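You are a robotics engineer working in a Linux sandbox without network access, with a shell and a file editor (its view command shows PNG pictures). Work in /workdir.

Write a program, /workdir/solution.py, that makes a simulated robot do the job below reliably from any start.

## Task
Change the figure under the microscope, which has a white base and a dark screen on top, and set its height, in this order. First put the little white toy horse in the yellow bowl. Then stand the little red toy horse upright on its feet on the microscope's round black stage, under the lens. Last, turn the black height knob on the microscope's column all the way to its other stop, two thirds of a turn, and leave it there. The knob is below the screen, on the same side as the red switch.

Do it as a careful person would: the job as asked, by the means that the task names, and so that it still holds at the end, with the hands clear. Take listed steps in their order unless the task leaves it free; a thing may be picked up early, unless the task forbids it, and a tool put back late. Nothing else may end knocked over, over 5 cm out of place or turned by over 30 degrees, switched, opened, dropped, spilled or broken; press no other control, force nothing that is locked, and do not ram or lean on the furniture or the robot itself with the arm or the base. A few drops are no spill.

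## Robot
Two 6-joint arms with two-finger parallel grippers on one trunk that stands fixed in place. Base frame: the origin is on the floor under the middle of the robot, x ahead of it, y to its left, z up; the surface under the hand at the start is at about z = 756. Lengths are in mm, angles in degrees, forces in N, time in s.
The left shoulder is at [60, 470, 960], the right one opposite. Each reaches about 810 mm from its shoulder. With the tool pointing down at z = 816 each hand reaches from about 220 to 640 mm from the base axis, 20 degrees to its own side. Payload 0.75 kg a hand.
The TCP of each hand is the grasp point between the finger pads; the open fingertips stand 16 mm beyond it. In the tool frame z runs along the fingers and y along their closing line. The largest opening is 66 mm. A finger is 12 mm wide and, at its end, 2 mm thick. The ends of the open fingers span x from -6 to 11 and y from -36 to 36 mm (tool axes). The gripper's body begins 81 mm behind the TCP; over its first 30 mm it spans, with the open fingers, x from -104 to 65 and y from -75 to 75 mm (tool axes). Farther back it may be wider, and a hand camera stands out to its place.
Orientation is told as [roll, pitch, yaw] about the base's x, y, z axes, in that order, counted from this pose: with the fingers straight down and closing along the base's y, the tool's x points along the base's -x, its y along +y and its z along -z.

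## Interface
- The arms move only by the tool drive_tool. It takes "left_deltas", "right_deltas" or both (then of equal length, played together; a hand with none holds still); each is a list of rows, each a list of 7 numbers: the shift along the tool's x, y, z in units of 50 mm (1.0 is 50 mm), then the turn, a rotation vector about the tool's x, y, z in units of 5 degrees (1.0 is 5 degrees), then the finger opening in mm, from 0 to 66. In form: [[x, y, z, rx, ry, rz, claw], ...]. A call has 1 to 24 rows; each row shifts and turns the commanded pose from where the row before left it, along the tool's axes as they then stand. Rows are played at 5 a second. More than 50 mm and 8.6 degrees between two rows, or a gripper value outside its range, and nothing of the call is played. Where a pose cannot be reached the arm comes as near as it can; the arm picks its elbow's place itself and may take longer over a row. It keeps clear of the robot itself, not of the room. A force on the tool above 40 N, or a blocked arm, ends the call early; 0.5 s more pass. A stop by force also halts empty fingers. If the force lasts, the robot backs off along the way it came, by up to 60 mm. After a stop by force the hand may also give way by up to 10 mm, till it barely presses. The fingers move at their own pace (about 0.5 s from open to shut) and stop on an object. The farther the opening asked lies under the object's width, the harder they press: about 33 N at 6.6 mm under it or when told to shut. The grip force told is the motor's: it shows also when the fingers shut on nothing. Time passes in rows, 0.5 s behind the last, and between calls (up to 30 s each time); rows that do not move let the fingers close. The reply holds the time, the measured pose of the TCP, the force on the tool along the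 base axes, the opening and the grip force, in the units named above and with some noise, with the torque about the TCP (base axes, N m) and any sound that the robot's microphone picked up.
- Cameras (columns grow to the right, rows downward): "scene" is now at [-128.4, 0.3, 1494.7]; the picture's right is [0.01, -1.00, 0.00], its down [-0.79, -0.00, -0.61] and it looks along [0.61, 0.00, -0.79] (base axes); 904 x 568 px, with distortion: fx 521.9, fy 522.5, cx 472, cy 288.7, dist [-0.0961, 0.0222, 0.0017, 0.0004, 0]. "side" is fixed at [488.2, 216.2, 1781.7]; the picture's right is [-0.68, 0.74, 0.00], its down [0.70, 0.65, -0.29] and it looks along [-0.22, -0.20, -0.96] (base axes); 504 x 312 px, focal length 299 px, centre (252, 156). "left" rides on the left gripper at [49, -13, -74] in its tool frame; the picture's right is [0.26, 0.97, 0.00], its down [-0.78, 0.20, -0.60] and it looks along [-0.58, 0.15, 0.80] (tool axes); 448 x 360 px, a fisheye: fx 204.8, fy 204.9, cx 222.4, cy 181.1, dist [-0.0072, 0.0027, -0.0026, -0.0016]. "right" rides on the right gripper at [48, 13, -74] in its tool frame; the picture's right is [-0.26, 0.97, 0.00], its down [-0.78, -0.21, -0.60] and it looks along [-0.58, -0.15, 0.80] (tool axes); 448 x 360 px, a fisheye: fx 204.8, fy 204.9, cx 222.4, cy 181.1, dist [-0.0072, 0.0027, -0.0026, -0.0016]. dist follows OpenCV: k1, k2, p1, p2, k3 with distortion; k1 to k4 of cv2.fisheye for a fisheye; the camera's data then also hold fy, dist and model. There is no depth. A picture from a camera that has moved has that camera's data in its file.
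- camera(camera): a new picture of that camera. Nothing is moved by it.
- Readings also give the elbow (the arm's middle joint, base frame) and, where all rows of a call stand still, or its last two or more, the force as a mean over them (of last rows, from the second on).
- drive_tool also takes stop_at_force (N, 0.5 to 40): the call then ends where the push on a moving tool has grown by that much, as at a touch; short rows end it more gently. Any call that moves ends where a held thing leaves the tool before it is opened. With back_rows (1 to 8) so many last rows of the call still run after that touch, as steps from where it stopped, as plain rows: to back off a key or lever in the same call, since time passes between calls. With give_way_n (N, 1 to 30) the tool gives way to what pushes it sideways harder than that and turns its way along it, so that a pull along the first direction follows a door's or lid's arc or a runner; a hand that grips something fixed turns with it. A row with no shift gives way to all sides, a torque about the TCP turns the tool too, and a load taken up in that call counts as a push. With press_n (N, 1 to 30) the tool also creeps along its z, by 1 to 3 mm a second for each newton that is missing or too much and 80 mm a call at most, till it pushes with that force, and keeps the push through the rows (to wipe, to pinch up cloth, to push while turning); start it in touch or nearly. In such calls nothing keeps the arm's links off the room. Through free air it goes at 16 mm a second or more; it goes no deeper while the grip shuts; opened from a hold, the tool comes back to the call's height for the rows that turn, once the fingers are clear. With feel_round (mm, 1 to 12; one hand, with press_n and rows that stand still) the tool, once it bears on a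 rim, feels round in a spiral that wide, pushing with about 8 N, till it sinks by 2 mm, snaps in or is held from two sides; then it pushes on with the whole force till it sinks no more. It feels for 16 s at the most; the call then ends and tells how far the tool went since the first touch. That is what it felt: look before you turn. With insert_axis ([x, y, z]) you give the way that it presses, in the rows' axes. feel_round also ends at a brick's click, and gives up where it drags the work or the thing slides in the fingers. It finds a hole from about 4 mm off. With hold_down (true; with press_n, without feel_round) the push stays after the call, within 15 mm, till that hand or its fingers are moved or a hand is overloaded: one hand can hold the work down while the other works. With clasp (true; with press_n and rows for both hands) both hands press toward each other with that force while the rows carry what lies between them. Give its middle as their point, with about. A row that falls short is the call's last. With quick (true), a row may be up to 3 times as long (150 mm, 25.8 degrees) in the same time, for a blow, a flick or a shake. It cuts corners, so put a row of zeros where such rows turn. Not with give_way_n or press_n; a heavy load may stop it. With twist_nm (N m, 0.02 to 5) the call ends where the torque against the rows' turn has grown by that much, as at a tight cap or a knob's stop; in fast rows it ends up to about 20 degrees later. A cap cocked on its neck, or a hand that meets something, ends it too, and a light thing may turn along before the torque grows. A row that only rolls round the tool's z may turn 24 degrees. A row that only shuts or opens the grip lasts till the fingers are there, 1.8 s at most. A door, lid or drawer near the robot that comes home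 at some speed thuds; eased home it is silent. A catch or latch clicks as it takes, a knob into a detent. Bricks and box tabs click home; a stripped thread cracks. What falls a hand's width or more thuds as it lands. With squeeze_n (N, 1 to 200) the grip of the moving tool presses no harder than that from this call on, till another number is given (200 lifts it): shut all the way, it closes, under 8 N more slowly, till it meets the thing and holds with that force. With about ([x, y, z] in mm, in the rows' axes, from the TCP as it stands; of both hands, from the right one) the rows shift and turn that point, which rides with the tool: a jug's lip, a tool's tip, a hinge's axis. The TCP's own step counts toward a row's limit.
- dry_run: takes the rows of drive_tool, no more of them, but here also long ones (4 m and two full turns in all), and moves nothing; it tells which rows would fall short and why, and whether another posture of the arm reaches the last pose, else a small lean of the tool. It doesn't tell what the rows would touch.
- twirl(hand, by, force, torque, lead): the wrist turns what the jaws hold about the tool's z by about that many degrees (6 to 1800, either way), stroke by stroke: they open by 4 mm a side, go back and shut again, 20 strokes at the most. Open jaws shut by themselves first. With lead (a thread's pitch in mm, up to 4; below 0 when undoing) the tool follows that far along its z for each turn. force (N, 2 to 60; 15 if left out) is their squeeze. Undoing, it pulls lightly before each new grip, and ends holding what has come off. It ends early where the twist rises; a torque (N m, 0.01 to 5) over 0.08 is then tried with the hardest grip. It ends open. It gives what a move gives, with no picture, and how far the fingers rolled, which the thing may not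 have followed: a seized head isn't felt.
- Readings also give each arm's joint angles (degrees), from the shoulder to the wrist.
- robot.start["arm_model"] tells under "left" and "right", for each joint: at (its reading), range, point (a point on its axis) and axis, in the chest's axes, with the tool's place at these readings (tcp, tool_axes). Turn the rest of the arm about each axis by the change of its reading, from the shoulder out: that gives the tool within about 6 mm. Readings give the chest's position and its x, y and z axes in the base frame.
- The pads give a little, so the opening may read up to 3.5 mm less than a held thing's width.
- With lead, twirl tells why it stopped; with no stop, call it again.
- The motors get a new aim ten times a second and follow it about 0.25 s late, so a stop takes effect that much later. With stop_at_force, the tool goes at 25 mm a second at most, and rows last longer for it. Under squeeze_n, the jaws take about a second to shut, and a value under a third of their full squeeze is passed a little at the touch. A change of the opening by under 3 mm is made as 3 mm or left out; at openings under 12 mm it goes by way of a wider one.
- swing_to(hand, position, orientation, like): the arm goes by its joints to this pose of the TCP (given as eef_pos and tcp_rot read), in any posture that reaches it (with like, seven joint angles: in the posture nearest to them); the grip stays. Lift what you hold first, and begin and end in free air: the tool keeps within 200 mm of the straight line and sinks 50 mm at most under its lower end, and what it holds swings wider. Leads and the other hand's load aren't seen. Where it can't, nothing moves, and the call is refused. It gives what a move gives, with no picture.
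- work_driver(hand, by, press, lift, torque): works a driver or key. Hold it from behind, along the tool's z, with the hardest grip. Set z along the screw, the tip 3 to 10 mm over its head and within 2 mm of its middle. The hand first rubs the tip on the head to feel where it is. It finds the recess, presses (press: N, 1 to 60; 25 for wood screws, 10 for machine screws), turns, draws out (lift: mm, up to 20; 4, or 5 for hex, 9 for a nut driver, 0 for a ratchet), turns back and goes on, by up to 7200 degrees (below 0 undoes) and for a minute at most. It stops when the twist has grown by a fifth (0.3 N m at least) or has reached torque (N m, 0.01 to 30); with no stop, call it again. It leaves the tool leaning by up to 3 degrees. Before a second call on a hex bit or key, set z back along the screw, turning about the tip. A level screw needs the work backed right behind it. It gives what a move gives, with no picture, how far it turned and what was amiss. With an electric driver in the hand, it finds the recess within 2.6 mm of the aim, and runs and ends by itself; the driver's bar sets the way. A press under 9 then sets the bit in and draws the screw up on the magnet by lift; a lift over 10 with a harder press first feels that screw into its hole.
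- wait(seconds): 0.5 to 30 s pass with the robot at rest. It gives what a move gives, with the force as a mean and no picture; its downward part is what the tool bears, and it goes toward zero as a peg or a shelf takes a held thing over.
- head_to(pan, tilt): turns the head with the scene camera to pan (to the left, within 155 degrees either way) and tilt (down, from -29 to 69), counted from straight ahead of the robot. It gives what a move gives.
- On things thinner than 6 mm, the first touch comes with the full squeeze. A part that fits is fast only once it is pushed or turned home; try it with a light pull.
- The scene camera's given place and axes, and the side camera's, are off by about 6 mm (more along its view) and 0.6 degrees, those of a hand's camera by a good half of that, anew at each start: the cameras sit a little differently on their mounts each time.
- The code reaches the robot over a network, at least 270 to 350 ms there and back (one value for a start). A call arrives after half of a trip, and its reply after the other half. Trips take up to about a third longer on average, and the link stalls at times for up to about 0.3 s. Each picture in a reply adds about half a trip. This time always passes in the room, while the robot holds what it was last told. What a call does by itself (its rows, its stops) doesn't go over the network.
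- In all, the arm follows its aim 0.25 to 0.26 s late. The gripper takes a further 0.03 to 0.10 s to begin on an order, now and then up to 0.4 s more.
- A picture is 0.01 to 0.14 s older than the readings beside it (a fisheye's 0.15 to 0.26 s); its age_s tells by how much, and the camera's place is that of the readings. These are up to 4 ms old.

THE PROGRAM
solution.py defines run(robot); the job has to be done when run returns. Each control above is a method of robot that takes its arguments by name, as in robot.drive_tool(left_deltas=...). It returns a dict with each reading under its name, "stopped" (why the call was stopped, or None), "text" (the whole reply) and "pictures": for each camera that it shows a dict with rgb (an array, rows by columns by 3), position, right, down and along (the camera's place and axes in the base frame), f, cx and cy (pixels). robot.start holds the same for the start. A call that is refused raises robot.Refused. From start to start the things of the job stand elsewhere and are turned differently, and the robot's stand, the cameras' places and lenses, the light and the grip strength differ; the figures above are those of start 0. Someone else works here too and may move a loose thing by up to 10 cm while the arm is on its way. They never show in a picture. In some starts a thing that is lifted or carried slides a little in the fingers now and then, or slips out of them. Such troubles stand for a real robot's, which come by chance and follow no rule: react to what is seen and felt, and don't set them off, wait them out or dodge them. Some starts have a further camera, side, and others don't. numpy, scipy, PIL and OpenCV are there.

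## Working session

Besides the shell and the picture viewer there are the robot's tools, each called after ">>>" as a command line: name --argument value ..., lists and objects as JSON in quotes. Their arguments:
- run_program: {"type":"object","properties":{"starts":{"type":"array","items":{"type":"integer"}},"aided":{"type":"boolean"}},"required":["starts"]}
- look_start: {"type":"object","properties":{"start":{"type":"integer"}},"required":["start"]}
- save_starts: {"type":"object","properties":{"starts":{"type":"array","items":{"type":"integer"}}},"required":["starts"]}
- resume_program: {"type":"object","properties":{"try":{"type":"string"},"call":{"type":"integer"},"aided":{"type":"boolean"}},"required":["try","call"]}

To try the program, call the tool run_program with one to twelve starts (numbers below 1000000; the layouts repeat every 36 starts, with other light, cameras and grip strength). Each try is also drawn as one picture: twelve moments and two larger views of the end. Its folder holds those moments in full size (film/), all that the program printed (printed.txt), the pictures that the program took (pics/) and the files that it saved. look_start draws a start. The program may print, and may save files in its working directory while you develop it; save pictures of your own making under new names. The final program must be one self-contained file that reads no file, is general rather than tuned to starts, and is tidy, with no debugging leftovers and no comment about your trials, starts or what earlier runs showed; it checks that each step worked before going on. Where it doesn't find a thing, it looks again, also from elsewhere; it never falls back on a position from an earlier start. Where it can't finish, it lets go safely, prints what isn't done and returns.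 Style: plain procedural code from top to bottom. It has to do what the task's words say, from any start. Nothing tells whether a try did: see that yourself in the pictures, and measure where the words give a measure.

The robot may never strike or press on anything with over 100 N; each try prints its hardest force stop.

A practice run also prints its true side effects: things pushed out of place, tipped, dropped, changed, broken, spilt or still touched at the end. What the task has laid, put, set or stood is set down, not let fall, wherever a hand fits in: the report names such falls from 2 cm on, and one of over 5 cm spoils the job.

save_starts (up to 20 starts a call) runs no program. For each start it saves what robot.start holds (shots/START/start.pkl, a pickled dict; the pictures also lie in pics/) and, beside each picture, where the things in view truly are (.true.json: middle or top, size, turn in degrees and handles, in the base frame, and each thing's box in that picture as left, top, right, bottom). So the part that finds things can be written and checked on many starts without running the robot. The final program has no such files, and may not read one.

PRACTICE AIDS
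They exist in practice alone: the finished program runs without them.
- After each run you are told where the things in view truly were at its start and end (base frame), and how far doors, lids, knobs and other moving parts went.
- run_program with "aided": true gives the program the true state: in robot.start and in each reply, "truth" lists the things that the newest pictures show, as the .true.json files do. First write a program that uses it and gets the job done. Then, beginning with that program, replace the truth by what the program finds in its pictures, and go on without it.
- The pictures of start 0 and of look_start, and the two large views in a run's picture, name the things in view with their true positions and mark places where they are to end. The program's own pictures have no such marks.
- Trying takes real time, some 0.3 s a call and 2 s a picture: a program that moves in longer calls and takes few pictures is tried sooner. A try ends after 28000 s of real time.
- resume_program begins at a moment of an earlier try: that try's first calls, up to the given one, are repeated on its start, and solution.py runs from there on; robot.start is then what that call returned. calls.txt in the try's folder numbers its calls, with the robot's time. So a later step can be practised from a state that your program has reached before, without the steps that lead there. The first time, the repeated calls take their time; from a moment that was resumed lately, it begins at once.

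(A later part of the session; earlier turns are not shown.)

```bash
cd /workdir; cat > tab.py <<'E'
import json,glob,pickle,sys,os
import numpy as np
for s in sorted(int(x) for x in os.listdir('shots')):
    th={}
    for f in glob.glob(f'shots/{s}/pics/*.true.json'):
        for t in json.load(open(f))['things']:
            k=(t['name'],tuple(t.get('centre',t.get('top',[]))))
            th[k]=t
    st=pickle.load(open(f'shots/{s}/start.pkl','rb'))
    print('==',s,list(st['pictures']),st['left_eef_pos'],st['right_eef_pos'],st['pictures']['scene']['position'],st.get('head pan, tilt'))
    for k,t in sorted(th.items()):
        if 'cord' in k[0] or 'plug' in k[0]: continue
        print('  ',k[0],k[1],{a:t[a] for a in ('size','yaw','tilt','axis','pivot','now','shut_open','foot_top_z') if a in t})
E
python tab.py; python -c "
import pickle
s=pickle.load(open('shots/0/start.pkl','rb'))
for k,v in s.items():
    if k!='pictures': print(k,v)
print(s['pictures']['left'].keys())
"
```

```text
== 0 ['scene', 'right', 'left', 'side'] [270.5, 105.5, 1082.2] [325.0, -141.0, 1013.7] [-1.2840e+02  3.0000e-01  1.4947e+03] [0.3, 52.1]
   coin microscope (512.0, -39.0, 901.0) {'size': [150.0, 170.0, 290.0], 'yaw': -120.0, 'tilt': 0, 'foot_top_z': [756.0, 1046.0]}
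   coin microscope focus dial (522.0, -83.0, 908.0) {'axis': [0.49, 0.87, 0.0], 'pivot': [526.0, -76.0, 908.0], 'now': 0.0, 'shut_open': [0.0, 240.0]}
   coin microscope lamp switch (430.0, -58.0, 777.0) {'axis': [0.49, 0.87, 0.0], 'pivot': [432.0, -59.0, 772.0], 'now': -0.0, 'shut_open': [0.0, 40.0]}
   coin microscope stage (491.0, -27.0, 772.0) {'size': [40.0, 40.0], 'yaw': -120.0}
   desk lamp arm (646.0, -134.0, 1292.0) {'axis': [-1.0, 0.0, 0.0], 'pivot': [655.0, -485.0, 1224.0], 'now': 0.1, 'shut_open': [-15.0, 35.0]}
   toy horse (347.0, -273.0, 779.0) {'size': [52.0, 17.0, 45.0], 'yaw': 11.0, 'tilt': 0, 'foot_top_z': [756.0, 801.0]}
   toy horse (491.0, -21.0, 795.0) {'size': [52.0, 17.0, 45.0], 'yaw': 90.0, 'tilt': 0, 'foot_top_z': [772.0, 817.0]}
   trinket bowl (477.0, 324.0, 782.0) {'size': [110.0, 107.0, 51.0], 'yaw': -43.0, 'tilt': 0, 'foot_top_z': [756.0, 807.0]}
== 1 ['scene', 'right', 'left', 'side'] [273.9, 96.8, 1088.8] [285.3, -210.0, 1142.1] [-141.8   19.  1482.9] [16.3, 61.3]
   coin microscope (462.0, -90.0, 901.0) {'size': [150.0, 170.0, 290.0], 'yaw': -120.0, 'tilt': 0, 'foot_top_z': [756.0, 1046.0]}
   coin microscope focus dial (472.0, -133.0, 908.0) {'axis': [0.49, 0.87, 0.0], 'pivot': [476.0, -126.0, 908.0], 'now': 0.0, 'shut_open': [0.0, 240.0]}
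   coin microscope lamp switch (380.0, -109.0, 777.0) {'axis': [0.49, 0.87, 0.0], 'pivot': [382.0, -110.0, 772.0], 'now': -0.0, 'shut_open': [0.0, 40.0]}
   coin microscope stage (441.0, -77.0, 772.0) {'size': [40.0, 40.0], 'yaw': -120.0}
   desk lamp arm (596.0, -184.0, 1292.0) {'axis': [-1.0, 0.0, 0.0], 'pivot': [605.0, -535.0, 1224.0], 'now': 0.1, 'shut_open': [-15.0, 35.0]}
   toy horse (441.0, -72.0, 795.0) {'size': [52.0, 17.0, 45.0], 'yaw': 90.0, 'tilt': 0, 'foot_top_z': [772.0, 817.0]}
   toy horse (466.0, -240.0, 779.0) {'size': [52.0, 17.0, 45.0], 'yaw': -62.0, 'tilt': 0, 'foot_top_z': [756.0, 801.0]}
   trinket bowl (361.0, 217.0, 782.0) {'size': [110.0, 107.0, 51.0], 'yaw': 0.0, 'tilt': 0, 'foot_top_z': [756.0, 807.0]}
== 2 ['scene', 'right', 'left', 'side'] [325.6, 138.7, 1013.5] [319.8, -153.2, 1051.2] [-122.5    6.6 1503.8] [4.4, 45.8]
   coin microscope (512.0, -40.0, 901.0) {'size': [150.0, 170.0, 290.0], 'yaw': -120.0, 'tilt': 0, 'foot_top_z': [756.0, 1046.0]}
   coin microscope focus dial (522.0, -83.0, 908.0) {'axis': [0.49, 0.87, 0.0], 'pivot': [526.0, -76.0, 908.0], 'now': 0.0, 'shut_open': [0.0, 240.0]}
   coin microscope lamp switch (430.0, -59.0, 777.0) {'axis': [0.49, 0.87, 0.0], 'pivot': [432.0, -60.0, 772.0], 'now': -0.0, 'shut_open': [0.0, 40.0]}
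   coin microscope stage (491.0, -27.0, 772.0) {'size': [40.0, 40.0], 'yaw': -120.0}
   desk lamp arm (646.0, -134.0, 1292.0) {'axis': [-1.0, 0.0, 0.0], 'pivot': [655.0, -485.0, 1224.0], 'now': 0.1, 'shut_open': [-15.0, 35.0]}
   model lorry (670.0, 200.0, 776.0) {'size': [95.0, 44.0, 41.0], 'yaw': 110.0, 'tilt': 0, 'foot_top_z': [756.0, 797.0]}
   toy horse (393.0, -300.0, 779.0) {'size': [52.0, 17.0, 45.0], 'yaw': 56.0, 'tilt': 0, 'foot_top_z': [756.0, 801.0]}
   toy horse (491.0, -22.0, 795.0) {'size': [52.0, 17.0, 45.0], 'yaw': 90.0, 'tilt': 0, 'foot_top_z': [772.0, 817.0]}
   trinket bowl (455.0, 268.0, 782.0) {'size': [110.0, 107.0, 51.0], 'yaw': -34.0, 'tilt': 0, 'foot_top_z': [756.0, 807.0]}
== 3 ['scene', 'right', 'left', 'side'] [339.1, 101.8, 1011.8] [356.4, -219.5, 1061.6] [-124.2   26.8 1507.7] [17.9, 43.2]
   coin microscope (512.0, -40.0, 901.0) {'size': [150.0, 170.0, 290.0], 'yaw': -120.0, 'tilt': 0, 'foot_top_z': [756.0, 1046.0]}
   coin microscope focus dial (522.0, -83.0, 908.0) {'axis': [0.49, 0.87, 0.0], 'pivot': [526.0, -76.0, 908.0], 'now': 0.0, 'shut_open': [0.0, 240.0]}
   coin microscope lamp switch (430.0, -59.0, 777.0) {'axis': [0.49, 0.87, 0.0], 'pivot': [432.0, -60.0, 772.0], 'now': -0.0, 'shut_open': [0.0, 40.0]}
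   coin microscope stage (491.0, -27.0, 772.0) {'size': [40.0, 40.0], 'yaw': -120.0}
   desk lamp arm (646.0, -134.0, 1292.0) {'axis': [-1.0, 0.0, 0.0], 'pivot': [655.0, -485.0, 1224.0], 'now': 0.1, 'shut_open': [-15.0, 35.0]}
   model lorry (670.0, 200.0, 776.0) {'size': [95.0, 44.0, 41.0], 'yaw': 110.0, 'tilt': 0, 'foot_top_z': [756.0, 797.0]}
   toy horse (379.0, -269.0, 779.0) {'size': [52.0, 17.0, 45.0], 'yaw': 152.0, 'tilt': 0, 'foot_top_z': [756.0, 801.0]}
   toy horse (491.0, -22.0, 795.0) {'size': [52.0, 17.0, 45.0], 'yaw': 90.0, 'tilt': 0, 'foot_top_z': [772.0, 817.0]}
   trinket bowl (468.0, 282.0, 782.0) {'size': [110.0, 107.0, 51.0], 'yaw': -51.0, 'tilt': 0, 'foot_top_z': [756.0, 807.0]}
== 4 ['scene', 'right', 'left', 'side'] [348.0, 65.7, 1012.7] [281.1, -215.8, 1138.8] [-131.2  -13.8 1492.8] [-10.3, 53.5]
   calculator equals key (652.0, 84.0, 771.0) {'axis': [0.0, 0.0, -1.0], 'now': -0.0, 'shut_open': [0.0, 2.0]}
   calculator one key (674.0, 128.0, 771.0) {'axis': [0.0, 0.0, -1.0], 'now': -0.0, 'shut_open': [0.0, 2.0]}
   calculator three key (674.0, 84.0, 771.0) {'axis': [0.0, 0.0, -1.0], 'now': -0.0, 'shut_open': [0.0, 2.0]}
   calculator zero key (652.0, 128.0, 771.0) {'axis': [0.0, 0.0, -1.0], 'now': -0.0, 'shut_open': [0.0, 2.0]}
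   coin microscope (412.0, -40.0, 901.0) {'size': [150.0, 170.0, 290.0], 'yaw': -120.0, 'tilt': 0, 'foot_top_z': [756.0, 1046.0]}
   coin microscope lamp switch (330.0, -59.0, 777.0) {'axis': [0.49, 0.87, 0.0], 'pivot': [332.0, -60.0, 772.0], 'now': -0.0, 'shut_open': [0.0, 40.0]}
   coin microscope stage (391.0, -27.0, 772.0) {'size': [40.0, 40.0], 'yaw': -120.0}
   desk lamp arm (546.0, -134.0, 1292.0) {'axis': [-1.0, 0.0, 0.0], 'pivot': [555.0, -485.0, 1224.0], 'now': 0.1, 'shut_open': [-15.0, 35.0]}
   ink pad (620.0, -29.0, 764.0) {'size': [110.0, 144.0, 16.0], 'yaw': 91.0, 'tilt': 0, 'foot_top_z': [756.0, 772.0]}
   model lorry (570.0, 200.0, 776.0) {'size': [95.0, 44.0, 41.0], 'yaw': 110.0, 'tilt': 0, 'foot_top_z': [756.0, 797.0]}
   rubber stamp (620.0, -150.0, 795.0) {'size': [62.0, 32.0, 78.0], 'yaw': 100.0, 'tilt': 0, 'foot_top_z': [756.0, 834.0]}
   toy horse (391.0, -22.0, 795.0) {'size': [52.0, 17.0, 45.0], 'yaw': 90.0, 'tilt': 0, 'foot_top_z': [772.0, 817.0]}
   toy horse (421.0, -386.0, 779.0) {'size': [52.0, 17.0, 45.0], 'yaw': 29.0, 'tilt': 0, 'foot_top_z': [756.0, 801.0]}
   trinket bowl (307.0, 212.0, 782.0) {'size': [110.0, 107.0, 51.0], 'yaw': -114.0, 'tilt': 0, 'foot_top_z': [756.0, 807.0]}
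== 5 ['scene', 'right', 'left', 'side'] [322.2, 147.0, 1014.1] [363.5, -206.5, 1047.9] [-133.9  -19.6 1491.1] [-15.0, 54.8]
   coin microscope (462.0, -40.0, 901.0) {'size': [150.0, 170.0, 290.0], 'yaw': -120.0, 'tilt': 0, 'foot_top_z': [756.0, 1046.0]}
   coin microscope focus dial (472.0, -83.0, 908.0) {'axis': [0.49, 0.87, 0.0], 'pivot': [476.0, -76.0, 908.0], 'now': 0.0, 'shut_open': [0.0, 240.0]}
   coin microscope lamp switch (380.0, -59.0, 777.0) {'axis': [0.49, 0.87, 0.0], 'pivot': [382.0, -60.0, 772.0], 'now': -0.0, 'shut_open': [0.0, 40.0]}
   coin microscope stage (441.0, -27.0, 772.0) {'size': [40.0, 40.0], 'yaw': -120.0}
   desk lamp (605.0, -450.0, 1041.0) {'size': [176.0, 176.0, 570.0], 'yaw': 90.0, 'tilt': 0, 'foot_top_z': [756.0, 1326.0]}
   desk lamp arm (596.0, -134.0, 1292.0) {'axis': [-1.0, 0.0, 0.0], 'pivot': [605.0, -485.0, 1224.0], 'now': 0.1, 'shut_open': [-15.0, 35.0]}
   desk lamp switch (642.0, -420.0, 783.0) {'axis': [0.0, -1.0, 0.0], 'pivot': [640.0, -420.0, 778.0], 'now': -0.0, 'shut_open': [0.0, 40.0]}
   model lorry (620.0, 200.0, 776.0) {'size': [95.0, 44.0, 41.0], 'yaw': 110.0, 'tilt': 0, 'foot_top_z': [756.0, 797.0]}
   rubber stamp (670.0, -150.0, 795.0) {'size': [62.0, 32.0, 78.0], 'yaw': 100.0, 'tilt': 0, 'foot_top_z': [756.0, 834.0]}
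   toy horse (313.0, -202.0, 779.0) {'size': [52.0, 17.0, 45.0], 'yaw': -120.0, 'tilt': 0, 'foot_top_z': [756.0, 801.0]}
   toy horse (441.0, -22.0, 795.0) {'size': [52.0, 17.0, 45.0], 'yaw': 90.0, 'tilt': 0, 'foot_top_z': [772.0, 817.0]}
   trinket bowl (379.0, 192.0, 782.0) {'size': [110.0, 107.0, 51.0], 'yaw': -38.0, 'tilt': 0, 'foot_top_z': [756.0, 807.0]}
== 6 ['scene', 'right', 'left', 'side'] [338.7, 102.1, 1012.9] [319.2, -154.2, 1040.8] [-1.1650e+02  7.0000e-01  1.5148e+03] [0.4, 38.6]
   calculator plus key (702.0, 62.0, 771.0) {'axis': [0.0, 0.0, -1.0], 'now': -0.0, 'shut_open': [0.0, 2.0]}
   coin microscope (462.0, -40.0, 901.0) {'size': [150.0, 170.0, 290.0], 'yaw': -120.0, 'tilt': 0, 'foot_top_z': [756.0, 1046.0]}
   coin microscope focus dial (472.0, -83.0, 908.0) {'axis': [0.49, 0.87, 0.0], 'pivot': [476.0, -76.0, 908.0], 'now': 0.0, 'shut_open': [0.0, 240.0]}
   coin microscope lamp switch (380.0, -59.0, 777.0) {'axis': [0.49, 0.87, 0.0], 'pivot': [382.0, -60.0, 772.0], 'now': -0.0, 'shut_open': [0.0, 40.0]}
   coin microscope stage (441.0, -27.0, 772.0) {'size': [40.0, 40.0], 'yaw': -120.0}
   desk lamp arm (596.0, -134.0, 1292.0) {'axis': [-1.0, 0.0, 0.0], 'pivot': [605.0, -485.0, 1224.0], 'now': 0.1, 'shut_open': [-15.0, 35.0]}
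   ink pad (670.0, -29.0, 764.0) {'size': [110.0, 144.0, 16.0], 'yaw': 91.0, 'tilt': 0, 'foot_top_z': [756.0, 772.0]}
   model lorry (620.0, 200.0, 776.0) {'size': [95.0, 44.0, 41.0], 'yaw': 110.0, 'tilt': 0, 'foot_top_z': [756.0, 797.0]}
   rubber stamp (670.0, -150.0, 795.0) {'size': [62.0, 32.0, 78.0], 'yaw': 100.0, 'tilt': 0, 'foot_top_z': [756.0, 834.0]}
   toy horse (401.0, -264.0, 779.0) {'size': [52.0, 17.0, 45.0], 'yaw': -152.0, 'tilt': 0, 'foot_top_z': [756.0, 801.0]}
   toy horse (441.0, -22.0, 795.0) {'size': [52.0, 17.0, 45.0], 'yaw': 90.0, 'tilt': 0, 'foot_top_z': [772.0, 817.0]}
   trinket bowl (458.0, 249.0, 782.0) {'size': [110.0, 107.0, 51.0], 'yaw': 162.0, 'tilt': 0, 'foot_top_z': [756.0, 807.0]}
== 7 ['scene', 'right', 'left', 'side'] [349.3, 60.7, 1012.2] [315.6, -274.4, 1119.6] [-128.6  -15.2 1496.5] [-11.0, 50.8]
   calculator equals key (702.0, 34.0, 771.0) {'axis': [0.0, 0.0, -1.0], 'now': -0.0, 'shut_open': [0.0, 2.0]}
   calculator plus key (702.0, 12.0, 771.0) {'axis': [0.0, 0.0, -1.0], 'now': -0.0, 'shut_open': [0.0, 2.0]}
   calculator point key (702.0, 56.0, 771.0) {'axis': [0.0, 0.0, -1.0], 'now': -0.0, 'shut_open': [0.0, 2.0]}
   calculator zero key (702.0, 78.0, 771.0) {'axis': [0.0, 0.0, -1.0], 'now': -0.0, 'shut_open': [0.0, 2.0]}
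   coin microscope (462.0, -89.0, 901.0) {'size': [150.0, 170.0, 290.0], 'yaw': -120.0, 'tilt': 0, 'foot_top_z': [756.0, 1046.0]}
   coin microscope focus dial (472.0, -133.0, 908.0) {'axis': [0.49, 0.87, 0.0], 'pivot': [476.0, -126.0, 908.0], 'now': 0.0, 'shut_open': [0.0, 240.0]}
   coin microscope lamp switch (380.0, -108.0, 777.0) {'axis': [0.49, 0.87, 0.0], 'pivot': [382.0, -109.0, 772.0], 'now': -0.0, 'shut_open': [0.0, 40.0]}
   coin microscope stage (441.0, -77.0, 772.0) {'size': [40.0, 40.0], 'yaw': -120.0}
   desk lamp arm (596.0, -184.0, 1292.0) {'axis': [-1.0, 0.0, 0.0], 'pivot': [605.0, -535.0, 1224.0], 'now': 0.1, 'shut_open': [-15.0, 35.0]}
   ink pad (670.0, -79.0, 764.0) {'size': [110.0, 144.0, 16.0], 'yaw': 91.0, 'tilt': 0, 'foot_top_z': [756.0, 772.0]}
   model lorry (620.0, 150.0, 776.0) {'size': [95.0, 44.0, 41.0], 'yaw': 110.0, 'tilt': 0, 'foot_top_z': [756.0, 797.0]}
   toy horse (352.0, -376.0, 779.0) {'size': [52.0, 17.0, 45.0], 'yaw': 119.0, 'tilt': 0, 'foot_top_z': [756.0, 801.0]}
   toy horse (441.0, -72.0, 795.0) {'size': [52.0, 17.0, 45.0], 'yaw': 90.0, 'tilt': 0, 'foot_top_z': [772.0, 817.0]}
   trinket bowl (424.0, 136.0, 782.0) {'size': [110.0, 107.0, 51.0], 'yaw': -124.0, 'tilt': 0, 'foot_top_z': [756.0, 807.0]}
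== 8 ['scene', 'right', 'left', 'side'] [327.1, 138.3, 1046.0] [323.9, -142.6, 1034.3] [-132.1    5.1 1490.5] [3.9, 55.3]
   coin microscope (462.0, -40.0, 901.0) {'size': [150.0, 170.0, 290.0], 'yaw': -120.0, 'tilt': 0, 'foot_top_z': [756.0, 1046.0]}
   coin microscope focus dial (472.0, -83.0, 908.0) {'axis': [0.49, 0.87, 0.0], 'pivot': [476.0, -76.0, 908.0], 'now': 0.0, 'shut_open': [0.0, 240.0]}
   coin microscope lamp switch (380.0, -59.0, 777.0) {'axis': [0.49, 0.87, 0.0], 'pivot': [382.0, -60.0, 772.0], 'now': -0.0, 'shut_open': [0.0, 40.0]}
   coin microscope stage (441.0, -27.0, 772.0) {'size': [40.0, 40.0], 'yaw': -120.0}
   desk lamp arm (596.0, -134.0, 1292.0) {'axis': [-1.0, 0.0, 0.0], 'pivot': [605.0, -485.0, 1224.0], 'now': 0.1, 'shut_open': [-15.0, 35.0]}
   model lorry (620.0, 200.0, 776.0) {'size': [95.0, 44.0, 41.0], 'yaw': 110.0, 'tilt': 0, 'foot_top_z': [756.0, 797.0]}
   rubber stamp (670.0, -150.0, 795.0) {'size': [62.0, 32.0, 78.0], 'yaw': 100.0, 'tilt': 0, 'foot_top_z': [756.0, 834.0]}
   toy horse (367.0, -225.0, 779.0) {'size': [52.0, 17.0, 45.0], 'yaw': -134.0, 'tilt': 0, 'foot_top_z': [756.0, 801.0]}
   toy horse (441.0, -22.0, 795.0) {'size': [52.0, 17.0, 45.0], 'yaw': 90.0, 'tilt': 0, 'foot_top_z': [772.0, 817.0]}
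   trinket bowl (343.0, 255.0, 782.0) {'size': [110.0, 107.0, 51.0], 'yaw': -47.0, 'tilt': 0, 'foot_top_z': [756.0, 807.0]}
== 9 ['scene', 'right', 'left', 'side'] [352.6, 36.9, 1012.3] [351.5, -227.4, 1071.6] [-129.8  -10.  1493.8] [-7.4, 52.8]
   coin microscope (462.0, -90.0, 901.0) {'size': [150.0, 170.0, 290.0], 'yaw': -120.0, 'tilt': 0, 'foot_top_z': [756.0, 1046.0]}
   coin microscope focus dial (472.0, -133.0, 908.0) {'axis': [0.49, 0.87, 0.0], 'pivot': [476.0, -126.0, 908.0], 'now': 0.0, 'shut_open': [0.0, 240.0]}
   coin microscope lamp switch (380.0, -109.0, 777.0) {'axis': [0.49, 0.87, 0.0], 'pivot': [382.0, -110.0, 772.0], 'now': -0.0, 'shut_open': [0.0, 40.0]}
   coin microscope stage (441.0, -77.0, 772.0) {'size': [40.0, 40.0], 'yaw': -120.0}
   desk lamp arm (596.0, -184.0, 1292.0) {'axis': [-1.0, 0.0, 0.0], 'pivot': [605.0, -535.0, 1224.0], 'now': 0.1, 'shut_open': [-15.0, 35.0]}
   ink pad (670.0, -79.0, 764.0) {'size': [110.0, 144.0, 16.0], 'yaw': 91.0, 'tilt': 0, 'foot_top_z': [756.0, 772.0]}
   model lorry (620.0, 150.0, 776.0) {'size': [95.0, 44.0, 41.0], 'yaw': 110.0, 'tilt': 0, 'foot_top_z': [756.0, 797.0]}
   rubber stamp (670.0, -200.0, 795.0) {'size': [62.0, 32.0, 78.0], 'yaw': 100.0, 'tilt': 0, 'foot_top_z': [756.0, 834.0]}
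   toy horse (380.0, -340.0, 779.0) {'size': [52.0, 17.0, 45.0], 'yaw': -55.0, 'tilt': 0, 'foot_top_z': [756.0, 801.0]}
   toy horse (441.0, -72.0, 795.0) {'size': [52.0, 17.0, 45.0], 'yaw': 90.0, 'tilt': 0, 'foot_top_z': [772.0, 817.0]}
   trinket bowl (353.0, 128.0, 782.0) {'size': [110.0, 107.0, 51.0], 'yaw': 91.0, 'tilt': 0, 'foot_top_z': [756.0, 807.0]}
== 10 ['scene', 'right', 'left', 'side'] [276.7, 88.0, 1076.0] [350.6, -228.2, 1070.1] [-1.3680e+02 -9.0000e-01  1.4851e+03] [-0.7, 59.5]
   coin microscope (512.0, -90.0, 901.0) {'size': [150.0, 170.0, 290.0], 'yaw': -120.0, 'tilt': 0, 'foot_top_z': [756.0, 1046.0]}
   coin microscope focus dial (522.0, -133.0, 908.0) {'axis': [0.49, 0.87, 0.0], 'pivot': [526.0, -126.0, 908.0], 'now': 0.0, 'shut_open': [0.0, 240.0]}
< truncated lines 122-204 >
...': 0, 'foot_top_z': [756.0, 807.0]}
== 18 ['scene', 'right', 'left', 'side'] [329.7, 129.7, 1036.6] [332.0, -122.4, 1013.1] [-142.5   17.2 1481.7] [15.0, 62.3]
   coin microscope (462.0, -40.0, 901.0) {'size': [150.0, 170.0, 290.0], 'yaw': -120.0, 'tilt': 0, 'foot_top_z': [756.0, 1046.0]}
   coin microscope focus dial (472.0, -83.0, 908.0) {'axis': [0.49, 0.87, 0.0], 'pivot': [476.0, -76.0, 908.0], 'now': 0.0, 'shut_open': [0.0, 240.0]}
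   coin microscope lamp switch (380.0, -59.0, 777.0) {'axis': [0.49, 0.87, 0.0], 'pivot': [382.0, -60.0, 772.0], 'now': -0.0, 'shut_open': [0.0, 40.0]}
   coin microscope stage (441.0, -27.0, 772.0) {'size': [40.0, 40.0], 'yaw': -120.0}
   desk lamp arm (596.0, -134.0, 1292.0) {'axis': [-1.0, 0.0, 0.0], 'pivot': [605.0, -485.0, 1224.0], 'now': 0.1, 'shut_open': [-15.0, 35.0]}
   ink pad (670.0, -29.0, 764.0) {'size': [110.0, 144.0, 16.0], 'yaw': 91.0, 'tilt': 0, 'foot_top_z': [756.0, 772.0]}
   model lorry (620.0, 200.0, 776.0) {'size': [95.0, 44.0, 41.0], 'yaw': 110.0, 'tilt': 0, 'foot_top_z': [756.0, 797.0]}
   rubber stamp (670.0, -150.0, 795.0) {'size': [62.0, 32.0, 78.0], 'yaw': 100.0, 'tilt': 0, 'foot_top_z': [756.0, 834.0]}
   toy horse (389.0, -192.0, 779.0) {'size': [52.0, 17.0, 45.0], 'yaw': -74.0, 'tilt': 0, 'foot_top_z': [756.0, 801.0]}
   toy horse (441.0, -22.0, 795.0) {'size': [52.0, 17.0, 45.0], 'yaw': 90.0, 'tilt': 0, 'foot_top_z': [772.0, 817.0]}
   trinket bowl (426.0, 257.0, 782.0) {'size': [110.0, 107.0, 51.0], 'yaw': -121.0, 'tilt': 0, 'foot_top_z': [756.0, 807.0]}
== 19 ['scene', 'right', 'left', 'side'] [329.5, 130.9, 1013.6] [325.8, -138.3, 1013.9] [-127.5   22.3 1500.3] [15.7, 48.2]
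   calculator point key (702.0, 106.0, 771.0) {'axis': [0.0, 0.0, -1.0], 'now': -0.0, 'shut_open': [0.0, 2.0]}
   calculator zero key (702.0, 128.0, 771.0) {'axis': [0.0, 0.0, -1.0], 'now': -0.0, 'shut_open': [0.0, 2.0]}
   coin microscope (462.0, -40.0, 901.0) {'size': [150.0, 170.0, 290.0], 'yaw': -120.0, 'tilt': 0, 'foot_top_z': [756.0, 1046.0]}
   coin microscope focus dial (472.0, -83.0, 908.0) {'axis': [0.49, 0.87, 0.0], 'pivot': [476.0, -76.0, 908.0], 'now': 0.0, 'shut_open': [0.0, 240.0]}
   coin microscope lamp switch (380.0, -59.0, 777.0) {'axis': [0.49, 0.87, 0.0], 'pivot': [382.0, -60.0, 772.0], 'now': -0.0, 'shut_open': [0.0, 40.0]}
   coin microscope stage (441.0, -27.0, 772.0) {'size': [40.0, 40.0], 'yaw': -120.0}
   desk lamp arm (596.0, -134.0, 1292.0) {'axis': [-1.0, 0.0, 0.0], 'pivot': [605.0, -485.0, 1224.0], 'now': 0.1, 'shut_open': [-15.0, 35.0]}
   model lorry (620.0, 200.0, 776.0) {'size': [95.0, 44.0, 41.0], 'yaw': 110.0, 'tilt': 0, 'foot_top_z': [756.0, 797.0]}
   rubber stamp (670.0, -150.0, 795.0) {'size': [62.0, 32.0, 78.0], 'yaw': 100.0, 'tilt': 0, 'foot_top_z': [756.0, 834.0]}
   toy horse (387.0, -246.0, 779.0) {'size': [52.0, 17.0, 45.0], 'yaw': 138.0, 'tilt': 0, 'foot_top_z': [756.0, 801.0]}
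   toy horse (441.0, -22.0, 795.0) {'size': [52.0, 17.0, 45.0], 'yaw': 90.0, 'tilt': 0, 'foot_top_z': [772.0, 817.0]}
   trinket bowl (387.0, 274.0, 782.0) {'size': [110.0, 107.0, 51.0], 'yaw': -140.0, 'tilt': 0, 'foot_top_z': [756.0, 807.0]}
== 20 ['scene', 'right', 'left', 'side'] [346.0, 77.5, 1012.1] [304.3, -182.1, 1104.2] [-134.1   -5.6 1488.3] [-4.3, 57.0]
   coin microscope (462.0, -89.0, 901.0) {'size': [150.0, 170.0, 290.0], 'yaw': -120.0, 'tilt': 0, 'foot_top_z': [756.0, 1046.0]}
   coin microscope focus dial (472.0, -133.0, 908.0) {'axis': [0.49, 0.87, 0.0], 'pivot': [476.0, -126.0, 908.0], 'now': 0.0, 'shut_open': [0.0, 240.0]}
   coin microscope lamp switch (380.0, -108.0, 777.0) {'axis': [0.49, 0.87, 0.0], 'pivot': [382.0, -109.0, 772.0], 'now': -0.0, 'shut_open': [0.0, 40.0]}
   coin microscope stage (441.0, -77.0, 772.0) {'size': [40.0, 40.0], 'yaw': -120.0}
   desk lamp arm (596.0, -184.0, 1292.0) {'axis': [-1.0, 0.0, 0.0], 'pivot': [605.0, -535.0, 1224.0], 'now': 0.1, 'shut_open': [-15.0, 35.0]}
   model lorry (620.0, 150.0, 776.0) {'size': [95.0, 44.0, 41.0], 'yaw': 110.0, 'tilt': 0, 'foot_top_z': [756.0, 797.0]}
   toy horse (441.0, -72.0, 795.0) {'size': [52.0, 17.0, 45.0], 'yaw': 90.0, 'tilt': 0, 'foot_top_z': [772.0, 817.0]}
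   toy horse (448.0, -253.0, 779.0) {'size': [52.0, 17.0, 45.0], 'yaw': -49.0, 'tilt': 0, 'foot_top_z': [756.0, 801.0]}
   trinket bowl (393.0, 113.0, 782.0) {'size': [110.0, 107.0, 51.0], 'yaw': 7.0, 'tilt': 0, 'foot_top_z': [756.0, 807.0]}
== 21 ['scene', 'right', 'left', 'side'] [346.7, 75.2, 1012.3] [390.9, -286.9, 1050.9] [-127.4   -7.9 1496.6] [-5.7, 50.8]
   calculator equals key (702.0, 84.0, 771.0) {'axis': [0.0, 0.0, -1.0], 'now': -0.0, 'shut_open': [0.0, 2.0]}
   calculator plus key (702.0, 62.0, 771.0) {'axis': [0.0, 0.0, -1.0], 'now': -0.0, 'shut_open': [0.0, 2.0]}
   coin microscope (462.0, -40.0, 901.0) {'size': [150.0, 170.0, 290.0], 'yaw': -120.0, 'tilt': 0, 'foot_top_z': [756.0, 1046.0]}
   coin microscope focus dial (472.0, -83.0, 908.0) {'axis': [0.49, 0.87, 0.0], 'pivot': [476.0, -76.0, 908.0], 'now': 0.0, 'shut_open': [0.0, 240.0]}
   coin microscope lamp switch (380.0, -59.0, 777.0) {'axis': [0.49, 0.87, 0.0], 'pivot': [382.0, -60.0, 772.0], 'now': -0.0, 'shut_open': [0.0, 40.0]}
   coin microscope stage (441.0, -27.0, 772.0) {'size': [40.0, 40.0], 'yaw': -120.0}
   desk lamp (605.0, -450.0, 1041.0) {'size': [176.0, 176.0, 570.0], 'yaw': 90.0, 'tilt': 0, 'foot_top_z': [756.0, 1326.0]}
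   desk lamp arm (596.0, -134.0, 1292.0) {'axis': [-1.0, 0.0, 0.0], 'pivot': [605.0, -485.0, 1224.0], 'now': 0.1, 'shut_open': [-15.0, 35.0]}
   desk lamp switch (642.0, -420.0, 783.0) {'axis': [0.0, -1.0, 0.0], 'pivot': [640.0, -420.0, 778.0], 'now': -0.0, 'shut_open': [0.0, 40.0]}
   model lorry (620.0, 200.0, 776.0) {'size': [95.0, 44.0, 41.0], 'yaw': 110.0, 'tilt': 0, 'foot_top_z': [756.0, 797.0]}
   rubber stamp (670.0, -150.0, 795.0) {'size': [62.0, 32.0, 78.0], 'yaw': 100.0, 'tilt': 0, 'foot_top_z': [756.0, 834.0]}
   toy horse (410.0, -315.0, 779.0) {'size': [52.0, 17.0, 45.0], 'yaw': -132.0, 'tilt': 0, 'foot_top_z': [756.0, 801.0]}
   toy horse (441.0, -22.0, 795.0) {'size': [52.0, 17.0, 45.0], 'yaw': 90.0, 'tilt': 0, 'foot_top_z': [772.0, 817.0]}
   trinket bowl (406.0, 147.0, 782.0) {'size': [110.0, 107.0, 51.0], 'yaw': 98.0, 'tilt': 0, 'foot_top_z': [756.0, 807.0]}
== 22 ['scene', 'right', 'left', 'side'] [326.4, 138.8, 1013.7] [359.0, -214.9, 1014.2] [-142.3  -20.5 1482.9] [-17.6, 61.4]
   coin microscope (512.0, -40.0, 901.0) {'size': [150.0, 170.0, 290.0], 'yaw': -120.0, 'tilt': 0, 'foot_top_z': [756.0, 1046.0]}
   coin microscope focus dial (522.0, -83.0, 908.0) {'axis': [0.49, 0.87, 0.0], 'pivot': [526.0, -76.0, 908.0], 'now': 0.0, 'shut_open': [0.0, 240.0]}
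   coin microscope lamp switch (430.0, -59.0, 777.0) {'axis': [0.49, 0.87, 0.0], 'pivot': [432.0, -60.0, 772.0], 'now': -0.0, 'shut_open': [0.0, 40.0]}
   coin microscope stage (491.0, -27.0, 772.0) {'size': [40.0, 40.0], 'yaw': -120.0}
   desk lamp (655.0, -450.0, 1041.0) {'size': [176.0, 176.0, 570.0], 'yaw': 90.0, 'tilt': 0, 'foot_top_z': [756.0, 1326.0]}
   desk lamp arm (646.0, -134.0, 1292.0) {'axis': [-1.0, 0.0, 0.0], 'pivot': [655.0, -485.0, 1224.0], 'now': 0.1, 'shut_open': [-15.0, 35.0]}
   model lorry (670.0, 200.0, 776.0) {'size': [95.0, 44.0, 41.0], 'yaw': 110.0, 'tilt': 0, 'foot_top_z': [756.0, 797.0]}
   rubber stamp (720.0, -150.0, 795.0) {'size': [62.0, 32.0, 78.0], 'yaw': 100.0, 'tilt': 0, 'foot_top_z': [756.0, 834.0]}
   toy horse (412.0, -234.0, 779.0) {'size': [52.0, 17.0, 45.0], 'yaw': -66.0, 'tilt': 0, 'foot_top_z': [756.0, 801.0]}
   toy horse (491.0, -22.0, 795.0) {'size': [52.0, 17.0, 45.0], 'yaw': 90.0, 'tilt': 0, 'foot_top_z': [772.0, 817.0]}
   trinket bowl (442.0, 208.0, 782.0) {'size': [110.0, 107.0, 51.0], 'yaw': -118.0, 'tilt': 0, 'foot_top_z': [756.0, 807.0]}
== 23 ['scene', 'right', 'left', 'side'] [340.9, 94.7, 1011.9] [326.9, -137.4, 1037.5] [-118.    10.2 1512.6] [6.6, 39.9]
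   coin microscope (462.0, -39.0, 901.0) {'size': [150.0, 170.0, 290.0], 'yaw': -120.0, 'tilt': 0, 'foot_top_z': [756.0, 1046.0]}
   coin microscope focus dial (472.0, -83.0, 908.0) {'axis': [0.49, 0.87, 0.0], 'pivot': [476.0, -76.0, 908.0], 'now': 0.0, 'shut_open': [0.0, 240.0]}
   coin microscope lamp switch (380.0, -58.0, 777.0) {'axis': [0.49, 0.87, 0.0], 'pivot': [382.0, -59.0, 772.0], 'now': -0.0, 'shut_open': [0.0, 40.0]}
   coin microscope stage (441.0, -27.0, 772.0) {'size': [40.0, 40.0], 'yaw': -120.0}
   desk lamp arm (596.0, -134.0, 1292.0) {'axis': [-1.0, 0.0, 0.0], 'pivot': [605.0, -485.0, 1224.0], 'now': 0.1, 'shut_open': [-15.0, 35.0]}
   ink pad (670.0, -29.0, 764.0) {'size': [110.0, 144.0, 16.0], 'yaw': 91.0, 'tilt': 0, 'foot_top_z': [756.0, 772.0]}
   model lorry (620.0, 200.0, 776.0) {'size': [95.0, 44.0, 41.0], 'yaw': 110.0, 'tilt': 0, 'foot_top_z': [756.0, 797.0]}
   rubber stamp (670.0, -150.0, 795.0) {'size': [62.0, 32.0, 78.0], 'yaw': 100.0, 'tilt': 0, 'foot_top_z': [756.0, 834.0]}
   toy horse (441.0, -22.0, 795.0) {'size': [52.0, 17.0, 45.0], 'yaw': 90.0, 'tilt': 0, 'foot_top_z': [772.0, 817.0]}
   toy horse (455.0, -296.0, 779.0) {'size': [52.0, 17.0, 45.0], 'yaw': -113.0, 'tilt': 0, 'foot_top_z': [756.0, 801.0]}
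   trinket bowl (412.0, 267.0, 782.0) {'size': [110.0, 107.0, 51.0], 'yaw': 126.0, 'tilt': 0, 'foot_top_z': [756.0, 807.0]}
== 24 ['scene', 'right', 'left', 'side'] [319.2, 153.7, 1043.1] [275.9, -89.5, 1074.0] [-1.2870e+02 -5.0000e-01  1.4944e+03] [-0.3, 52.4]
   coin microscope (512.0, 10.0, 901.0) {'size': [150.0, 170.0, 290.0], 'yaw': -120.0, 'tilt': 0, 'foot_top_z': [756.0, 1046.0]}
   coin microscope focus dial (522.0, -33.0, 908.0) {'axis': [0.49, 0.87, 0.0], 'pivot': [526.0, -26.0, 908.0], 'now': 0.0, 'shut_open': [0.0, 240.0]}
   coin microscope lamp switch (430.0, -9.0, 777.0) {'axis': [0.49, 0.87, 0.0], 'pivot': [432.0, -10.0, 772.0], 'now': -0.0, 'shut_open': [0.0, 40.0]}
   coin microscope stage (491.0, 23.0, 772.0) {'size': [40.0, 40.0], 'yaw': -120.0}
   desk lamp arm (646.0, -84.0, 1292.0) {'axis': [-1.0, 0.0, 0.0], 'pivot': [655.0, -435.0, 1224.0], 'now': 0.1, 'shut_open': [-15.0, 35.0]}
   toy horse (491.0, 28.0, 795.0) {'size': [52.0, 17.0, 45.0], 'yaw': 90.0, 'tilt': 0, 'foot_top_z': [772.0, 817.0]}
   toy horse (526.0, -154.0, 779.0) {'size': [52.0, 17.0, 45.0], 'yaw': 75.0, 'tilt': 0, 'foot_top_z': [756.0, 801.0]}
   trinket bowl (526.0, 276.0, 782.0) {'size': [110.0, 107.0, 51.0], 'yaw': -128.0, 'tilt': 0, 'foot_top_z': [756.0, 807.0]}
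== 25 ['scene', 'right', 'left', 'side'] [284.6, 57.6, 1065.2] [373.9, -187.0, 1012.7] [-132.3   -5.7 1490.1] [-4.3, 55.5]
   coin microscope (462.0, -40.0, 901.0) {'size': [150.0, 170.0, 290.0], 'yaw': -120.0, 'tilt': 0, 'foot_top_z': [756.0, 1046.0]}
   coin microscope lamp switch (380.0, -59.0, 777.0) {'axis': [0.49, 0.87, 0.0], 'pivot': [382.0, -60.0, 772.0], 'now': -0.0, 'shut_open': [0.0, 40.0]}
   coin microscope stage (441.0, -27.0, 772.0) {'size': [40.0, 40.0], 'yaw': -120.0}
   desk lamp (605.0, -450.0, 1041.0) {'size': [176.0, 176.0, 570.0], 'yaw': 90.0, 'tilt': 0, 'foot_top_z': [756.0, 1326.0]}
   desk lamp arm (596.0, -134.0, 1292.0) {'axis': [-1.0, 0.0, 0.0], 'pivot': [605.0, -485.0, 1224.0], 'now': 0.1, 'shut_open': [-15.0, 35.0]}
   desk lamp switch (642.0, -420.0, 783.0) {'axis': [0.0, -1.0, 0.0], 'pivot': [640.0, -420.0, 778.0], 'now': -0.0, 'shut_open': [0.0, 40.0]}
   ink pad (670.0, -29.0, 764.0) {'size': [110.0, 144.0, 16.0], 'yaw': 91.0, 'tilt': 0, 'foot_top_z': [756.0, 772.0]}
   rubber stamp (670.0, -150.0, 795.0) {'size': [62.0, 32.0, 78.0], 'yaw': 100.0, 'tilt': 0, 'foot_top_z': [756.0, 834.0]}
   toy horse (441.0, -22.0, 795.0) {'size': [52.0, 17.0, 45.0], 'yaw': 90.0, 'tilt': 0, 'foot_top_z': [772.0, 817.0]}
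   toy horse (484.0, -345.0, 779.0) {'size': [52.0, 17.0, 45.0], 'yaw': -118.0, 'tilt': 0, 'foot_top_z': [756.0, 801.0]}
   trinket bowl (419.0, 202.0, 782.0) {'size': [110.0, 107.0, 51.0], 'yaw': 57.0, 'tilt': 0, 'foot_top_z': [756.0, 807.0]}
stopped None
text time: 0.0
left_eef_pos: [270.5, 105.5, 1082.2]
left_tcp_rot: [0.7, 0.4, 0.0]
left_ft_force: [0.3, -0.5, 0.8]
left_moment: [0.04, 0.03, 0.01]
left_finger_gap: 66.1
left_gripper_force: 0.0
left_joint angles: [60.0, 13.4, 0.0, 68.2, 0.0, 99.3, 59.9]
left_elbow: [123.1, 360.1, 1238.0]
right_eef_pos: [325.0, -141.0, 1013.7]
right_tcp_rot: [-0.6, 0.3, 0.2]
right_ft_force: [1.5, -0.1, 0.2]
right_moment: [-0.03, 0.02, 0.0]
right_finger_gap: 66.1
right_gripper_force: 0.1
right_joint angles: [51.2, 13.1, 0.0, 81.8, -0.1, 85.9, 51.0]
right_elbow: [138.9, -371.8, 1238.9]
chest position: [-0.1, 0.0, 960.1]
chest axes: [[1.0, 0.0004, 0.0], [-0.0004, 1.0, 0.0], [0.0, 0.0, 1.0]]
head pan, tilt: [0.3, 52.1]
time 0.0
left_eef_pos [270.5, 105.5, 1082.2]
left_tcp_rot [0.7, 0.4, 0.0]
left_ft_force [0.3, -0.5, 0.8]
left_moment [0.04, 0.03, 0.01]
left_finger_gap 66.1
left_gripper_force 0.0
left_joint angles [60.0, 13.4, 0.0, 68.2, 0.0, 99.3, 59.9]
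left_elbow [123.1, 360.1, 1238.0]
right_eef_pos [325.0, -141.0, 1013.7]
right_tcp_rot [-0.6, 0.3, 0.2]
right_ft_force [1.5, -0.1, 0.2]
right_moment [-0.03, 0.02, 0.0]
right_finger_gap 66.1
right_gripper_force 0.1
right_joint angles [51.2, 13.1, 0.0, 81.8, -0.1, 85.9, 51.0]
right_elbow [138.9, -371.8, 1238.9]
chest position [-0.1, 0.0, 960.1]
chest axes [[1.0, 0.0004, 0.0], [-0.0004, 1.0, 0.0], [0.0, 0.0, 1.0]]
head pan, tilt [0.3, 52.1]
arm_model {'left': {'at': [60.0, 13.35, 0.0, 68.24, 0.0, 99.25, 59.92], 'range': [[-175.0, 175.0], [-104.0, 70.0], [0.0, 0.0], [2.0, 178.0], [-175.0, 175.0], [-105.0, 126.0], [-175.0, 175.0]], 'point': [[60.0, 470.0, -48.1], [60.0, 470.0, 0.0], [60.0, 470.0, 0.0], [123.6, 359.8, 278.1], [222.5, 188.5, 307.4], [272.0, 102.8, 322.0], [271.2, 104.1, 217.3]], 'axis': [[0.0, 0.0, -1.0], [0.8661, 0.5, 0.0], [0.0, 0.0, 0.0], [0.8661, 0.5, 0.0], [-0.4946, 0.8567, -0.1463], [0.8661, 0.5, 0.0], [0.0073, -0.0127, 0.9999]], 'slides': [False, False, False, False, False, False, False], 'tcp': [270.6, 105.3, 122.3], 'tool_axes': [[-1.0, 0.0007, 0.0065], [0.0007, 0.9999, 0.0127], [-0.0065, 0.0127, -0.9999]]}, 'right': {'at': [51.21, 13.06, 0.0, 81.8, -0.1, 85.89, 51.03], 'range': [[-175.0, 175.0], [-104.0, 70.0], [0.0, 0.0], [2.0, 178.0], [-175.0, 175.0], [-105.0, 126.0], [-175.0, 175.0]], 'point': [[60.0, -470.0, -48.0], [60.0, -470.0, 0.0], [60.0, -470.0, 0.0], [138.8, -372.0, 278.8], [263.6, -216.6, 261.9], [326.1, -139.0, 253.4], [325.3, -140.1, 148.7]], 'axis': [[0.0, 0.0, 1.0], [-0.7795, 0.6265, 0.0], [0.0, 0.0, 0.0], [-0.7795, 0.6265, 0.0], [0.6242, 0.7767, -0.0846], [-0.7795, 0.6263, -0.0017], [-0.0068, -0.0112, -0.9999]], 'slides': [False, False, False, False, False, False, False], 'tcp': [324.8, -141.2, 53.7], 'tool_axes': [[-1.0, -0.0025, 0.0061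], [-0.0026, 0.9999, -0.0111], [-0.006, -0.0112, -0.9999]]}}
dict_keys(['position', 'right', 'down', 'along', 'f', 'cx', 'cy', 'fy', 'dist', 'model', 'age_s', 'rgb'])
```

```bash
cd /workdir; cat > tab.py <<'E'
import json,glob,pickle,sys,os
import numpy as np
def truth(s):
    th={}
    for f in glob.glob(f'shots/{s}/pics/*.true.json'):
        for t in json.load(open(f))['things']:
            n=t['name']
            if n=='toy horse': n='white' if t['centre'][2]>790 else 'red'
            th[n]=t
    return th
if __name__=='__main__':
  for s in sorted(int(x) for x in os.listdir('shots')):
    t=truth(s); st=np.array(t['coin microscope stage']['top'])
    print(s,st[:2],t['coin microscope stage']['yaw'],'W',(t['white']['centre']-st)[:2],t['white']['yaw'],'R',t['red']['centre'][:2],(t['red']['centre']-st)[:2],t['red']['yaw'],t['red']['tilt'],'B',t['trinket bowl']['centre'][:2],(t['trinket bowl']['centre']-st)[:2])
E
python tab.py
python - <<'E'
import cv2,numpy as np,json
ims=[]
for s in [0,1,4,7,9,18,20,24]:
    im=cv2.imread(f'shots/{s}/pics/000_scene.png')
    t=[x for x in json.load(open(f'shots/{s}/pics/000_scene.true.json'))['things'] if x['name']=='coin microscope'][0]['box']
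    cx=(t[0]+t[2])//2; cy=(t[1]+t[3])//2
    c=cv2.getRectSubPix(im,(150,220),(cx,cy))
    ims.append(cv2.resize(c,None,fx=2.6,fy=2.6,interpolation=cv2.INTER_CUBIC))
cv2.imwrite('pics/m.png',np.vstack([np.hstack(ims[:4]),np.hstack(ims[4:])]))
E
```

```text
0 [491. -27.] -120.0 W [0. 6.] 90.0 R [347.0, -273.0] [-144. -246.] 11.0 0 B [477.0, 324.0] [-14. 351.]
1 [441. -77.] -120.0 W [0. 5.] 90.0 R [466.0, -240.0] [  25. -163.] -62.0 0 B [361.0, 217.0] [-80. 294.]
2 [491. -27.] -120.0 W [0. 5.] 90.0 R [393.0, -300.0] [ -98. -273.] 56.0 0 B [455.0, 268.0] [-36. 295.]
3 [491. -27.] -120.0 W [0. 5.] 90.0 R [379.0, -269.0] [-112. -242.] 152.0 0 B [468.0, 282.0] [-23. 309.]
4 [391. -27.] -120.0 W [0. 5.] 90.0 R [421.0, -386.0] [  30. -359.] 29.0 0 B [307.0, 212.0] [-84. 239.]
5 [441. -27.] -120.0 W [0. 5.] 90.0 R [313.0, -202.0] [-128. -175.] -120.0 0 B [379.0, 192.0] [-62. 219.]
6 [441. -27.] -120.0 W [0. 5.] 90.0 R [401.0, -264.0] [ -40. -237.] -152.0 0 B [458.0, 249.0] [ 17. 276.]
7 [441. -77.] -120.0 W [0. 5.] 90.0 R [352.0, -376.0] [ -89. -299.] 119.0 0 B [424.0, 136.0] [-17. 213.]
8 [441. -27.] -120.0 W [0. 5.] 90.0 R [367.0, -225.0] [ -74. -198.] -134.0 0 B [343.0, 255.0] [-98. 282.]
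9 [441. -77.] -120.0 W [0. 5.] 90.0 R [380.0, -340.0] [ -61. -263.] -55.0 0 B [353.0, 128.0] [-88. 205.]
10 [491. -77.] -120.0 W [0. 5.] 90.0 R [385.0, -344.0] [-106. -267.] -167.0 0 B [415.0, 194.0] [-76. 271.]
11 [441.  23.] -120.0 W [0. 5.] 90.0 R [442.0, -199.0] [   1. -222.] 124.0 0 B [349.0, 306.0] [-92. 283.]
12 [491. -27.] -120.0 W [0. 5.] 90.0 R [411.0, -363.0] [ -80. -336.] 56.0 0 B [422.0, 187.0] [-69. 214.]
13 [491.  23.] -120.0 W [0. 5.] 90.0 R [378.0, -260.0] [-113. -283.] -178.0 0 B [447.0, 269.0] [-44. 246.]
14 [491. -27.] -120.0 W [0. 6.] 90.0 R [486.0, -331.0] [  -5. -304.] 74.0 0 B [463.0, 241.0] [-28. 268.]
15 [491. -27.] -120.0 W [0. 5.] 90.0 R [468.0, -280.0] [ -23. -253.] -132.0 0 B [440.0, 292.0] [-51. 319.]
16 [441. -27.] -120.0 W [0. 5.] 90.0 R [335.0, -333.0] [-106. -306.] -38.0 0 B [334.0, 216.0] [-107.  243.]
17 [441.  23.] -120.0 W [0. 5.] 90.0 R [467.0, -295.0] [  26. -318.] 157.0 0 B [367.0, 360.0] [-74. 337.]
18 [441. -27.] -120.0 W [0. 5.] 90.0 R [389.0, -192.0] [ -52. -165.] -74.0 0 B [426.0, 257.0] [-15. 284.]
19 [441. -27.] -120.0 W [0. 5.] 90.0 R [387.0, -246.0] [ -54. -219.] 138.0 0 B [387.0, 274.0] [-54. 301.]
20 [441. -77.] -120.0 W [0. 5.] 90.0 R [448.0, -253.0] [   7. -176.] -49.0 0 B [393.0, 113.0] [-48. 190.]
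21 [441. -27.] -120.0 W [0. 5.] 90.0 R [410.0, -315.0] [ -31. -288.] -132.0 0 B [406.0, 147.0] [-35. 174.]
22 [491. -27.] -120.0 W [0. 5.] 90.0 R [412.0, -234.0] [ -79. -207.] -66.0 0 B [442.0, 208.0] [-49. 235.]
23 [441. -27.] -120.0 W [0. 5.] 90.0 R [455.0, -296.0] [  14. -269.] -113.0 0 B [412.0, 267.0] [-29. 294.]
24 [491.  23.] -120.0 W [0. 5.] 90.0 R [526.0, -154.0] [  35. -177.] 75.0 0 B [526.0, 276.0] [ 35. 253.]
25 [441. -27.] -120.0 W [0. 5.] 90.0 R [484.0, -345.0] [  43. -318.] -118.0 0 B [419.0, 202.0] [-22. 229.]
```

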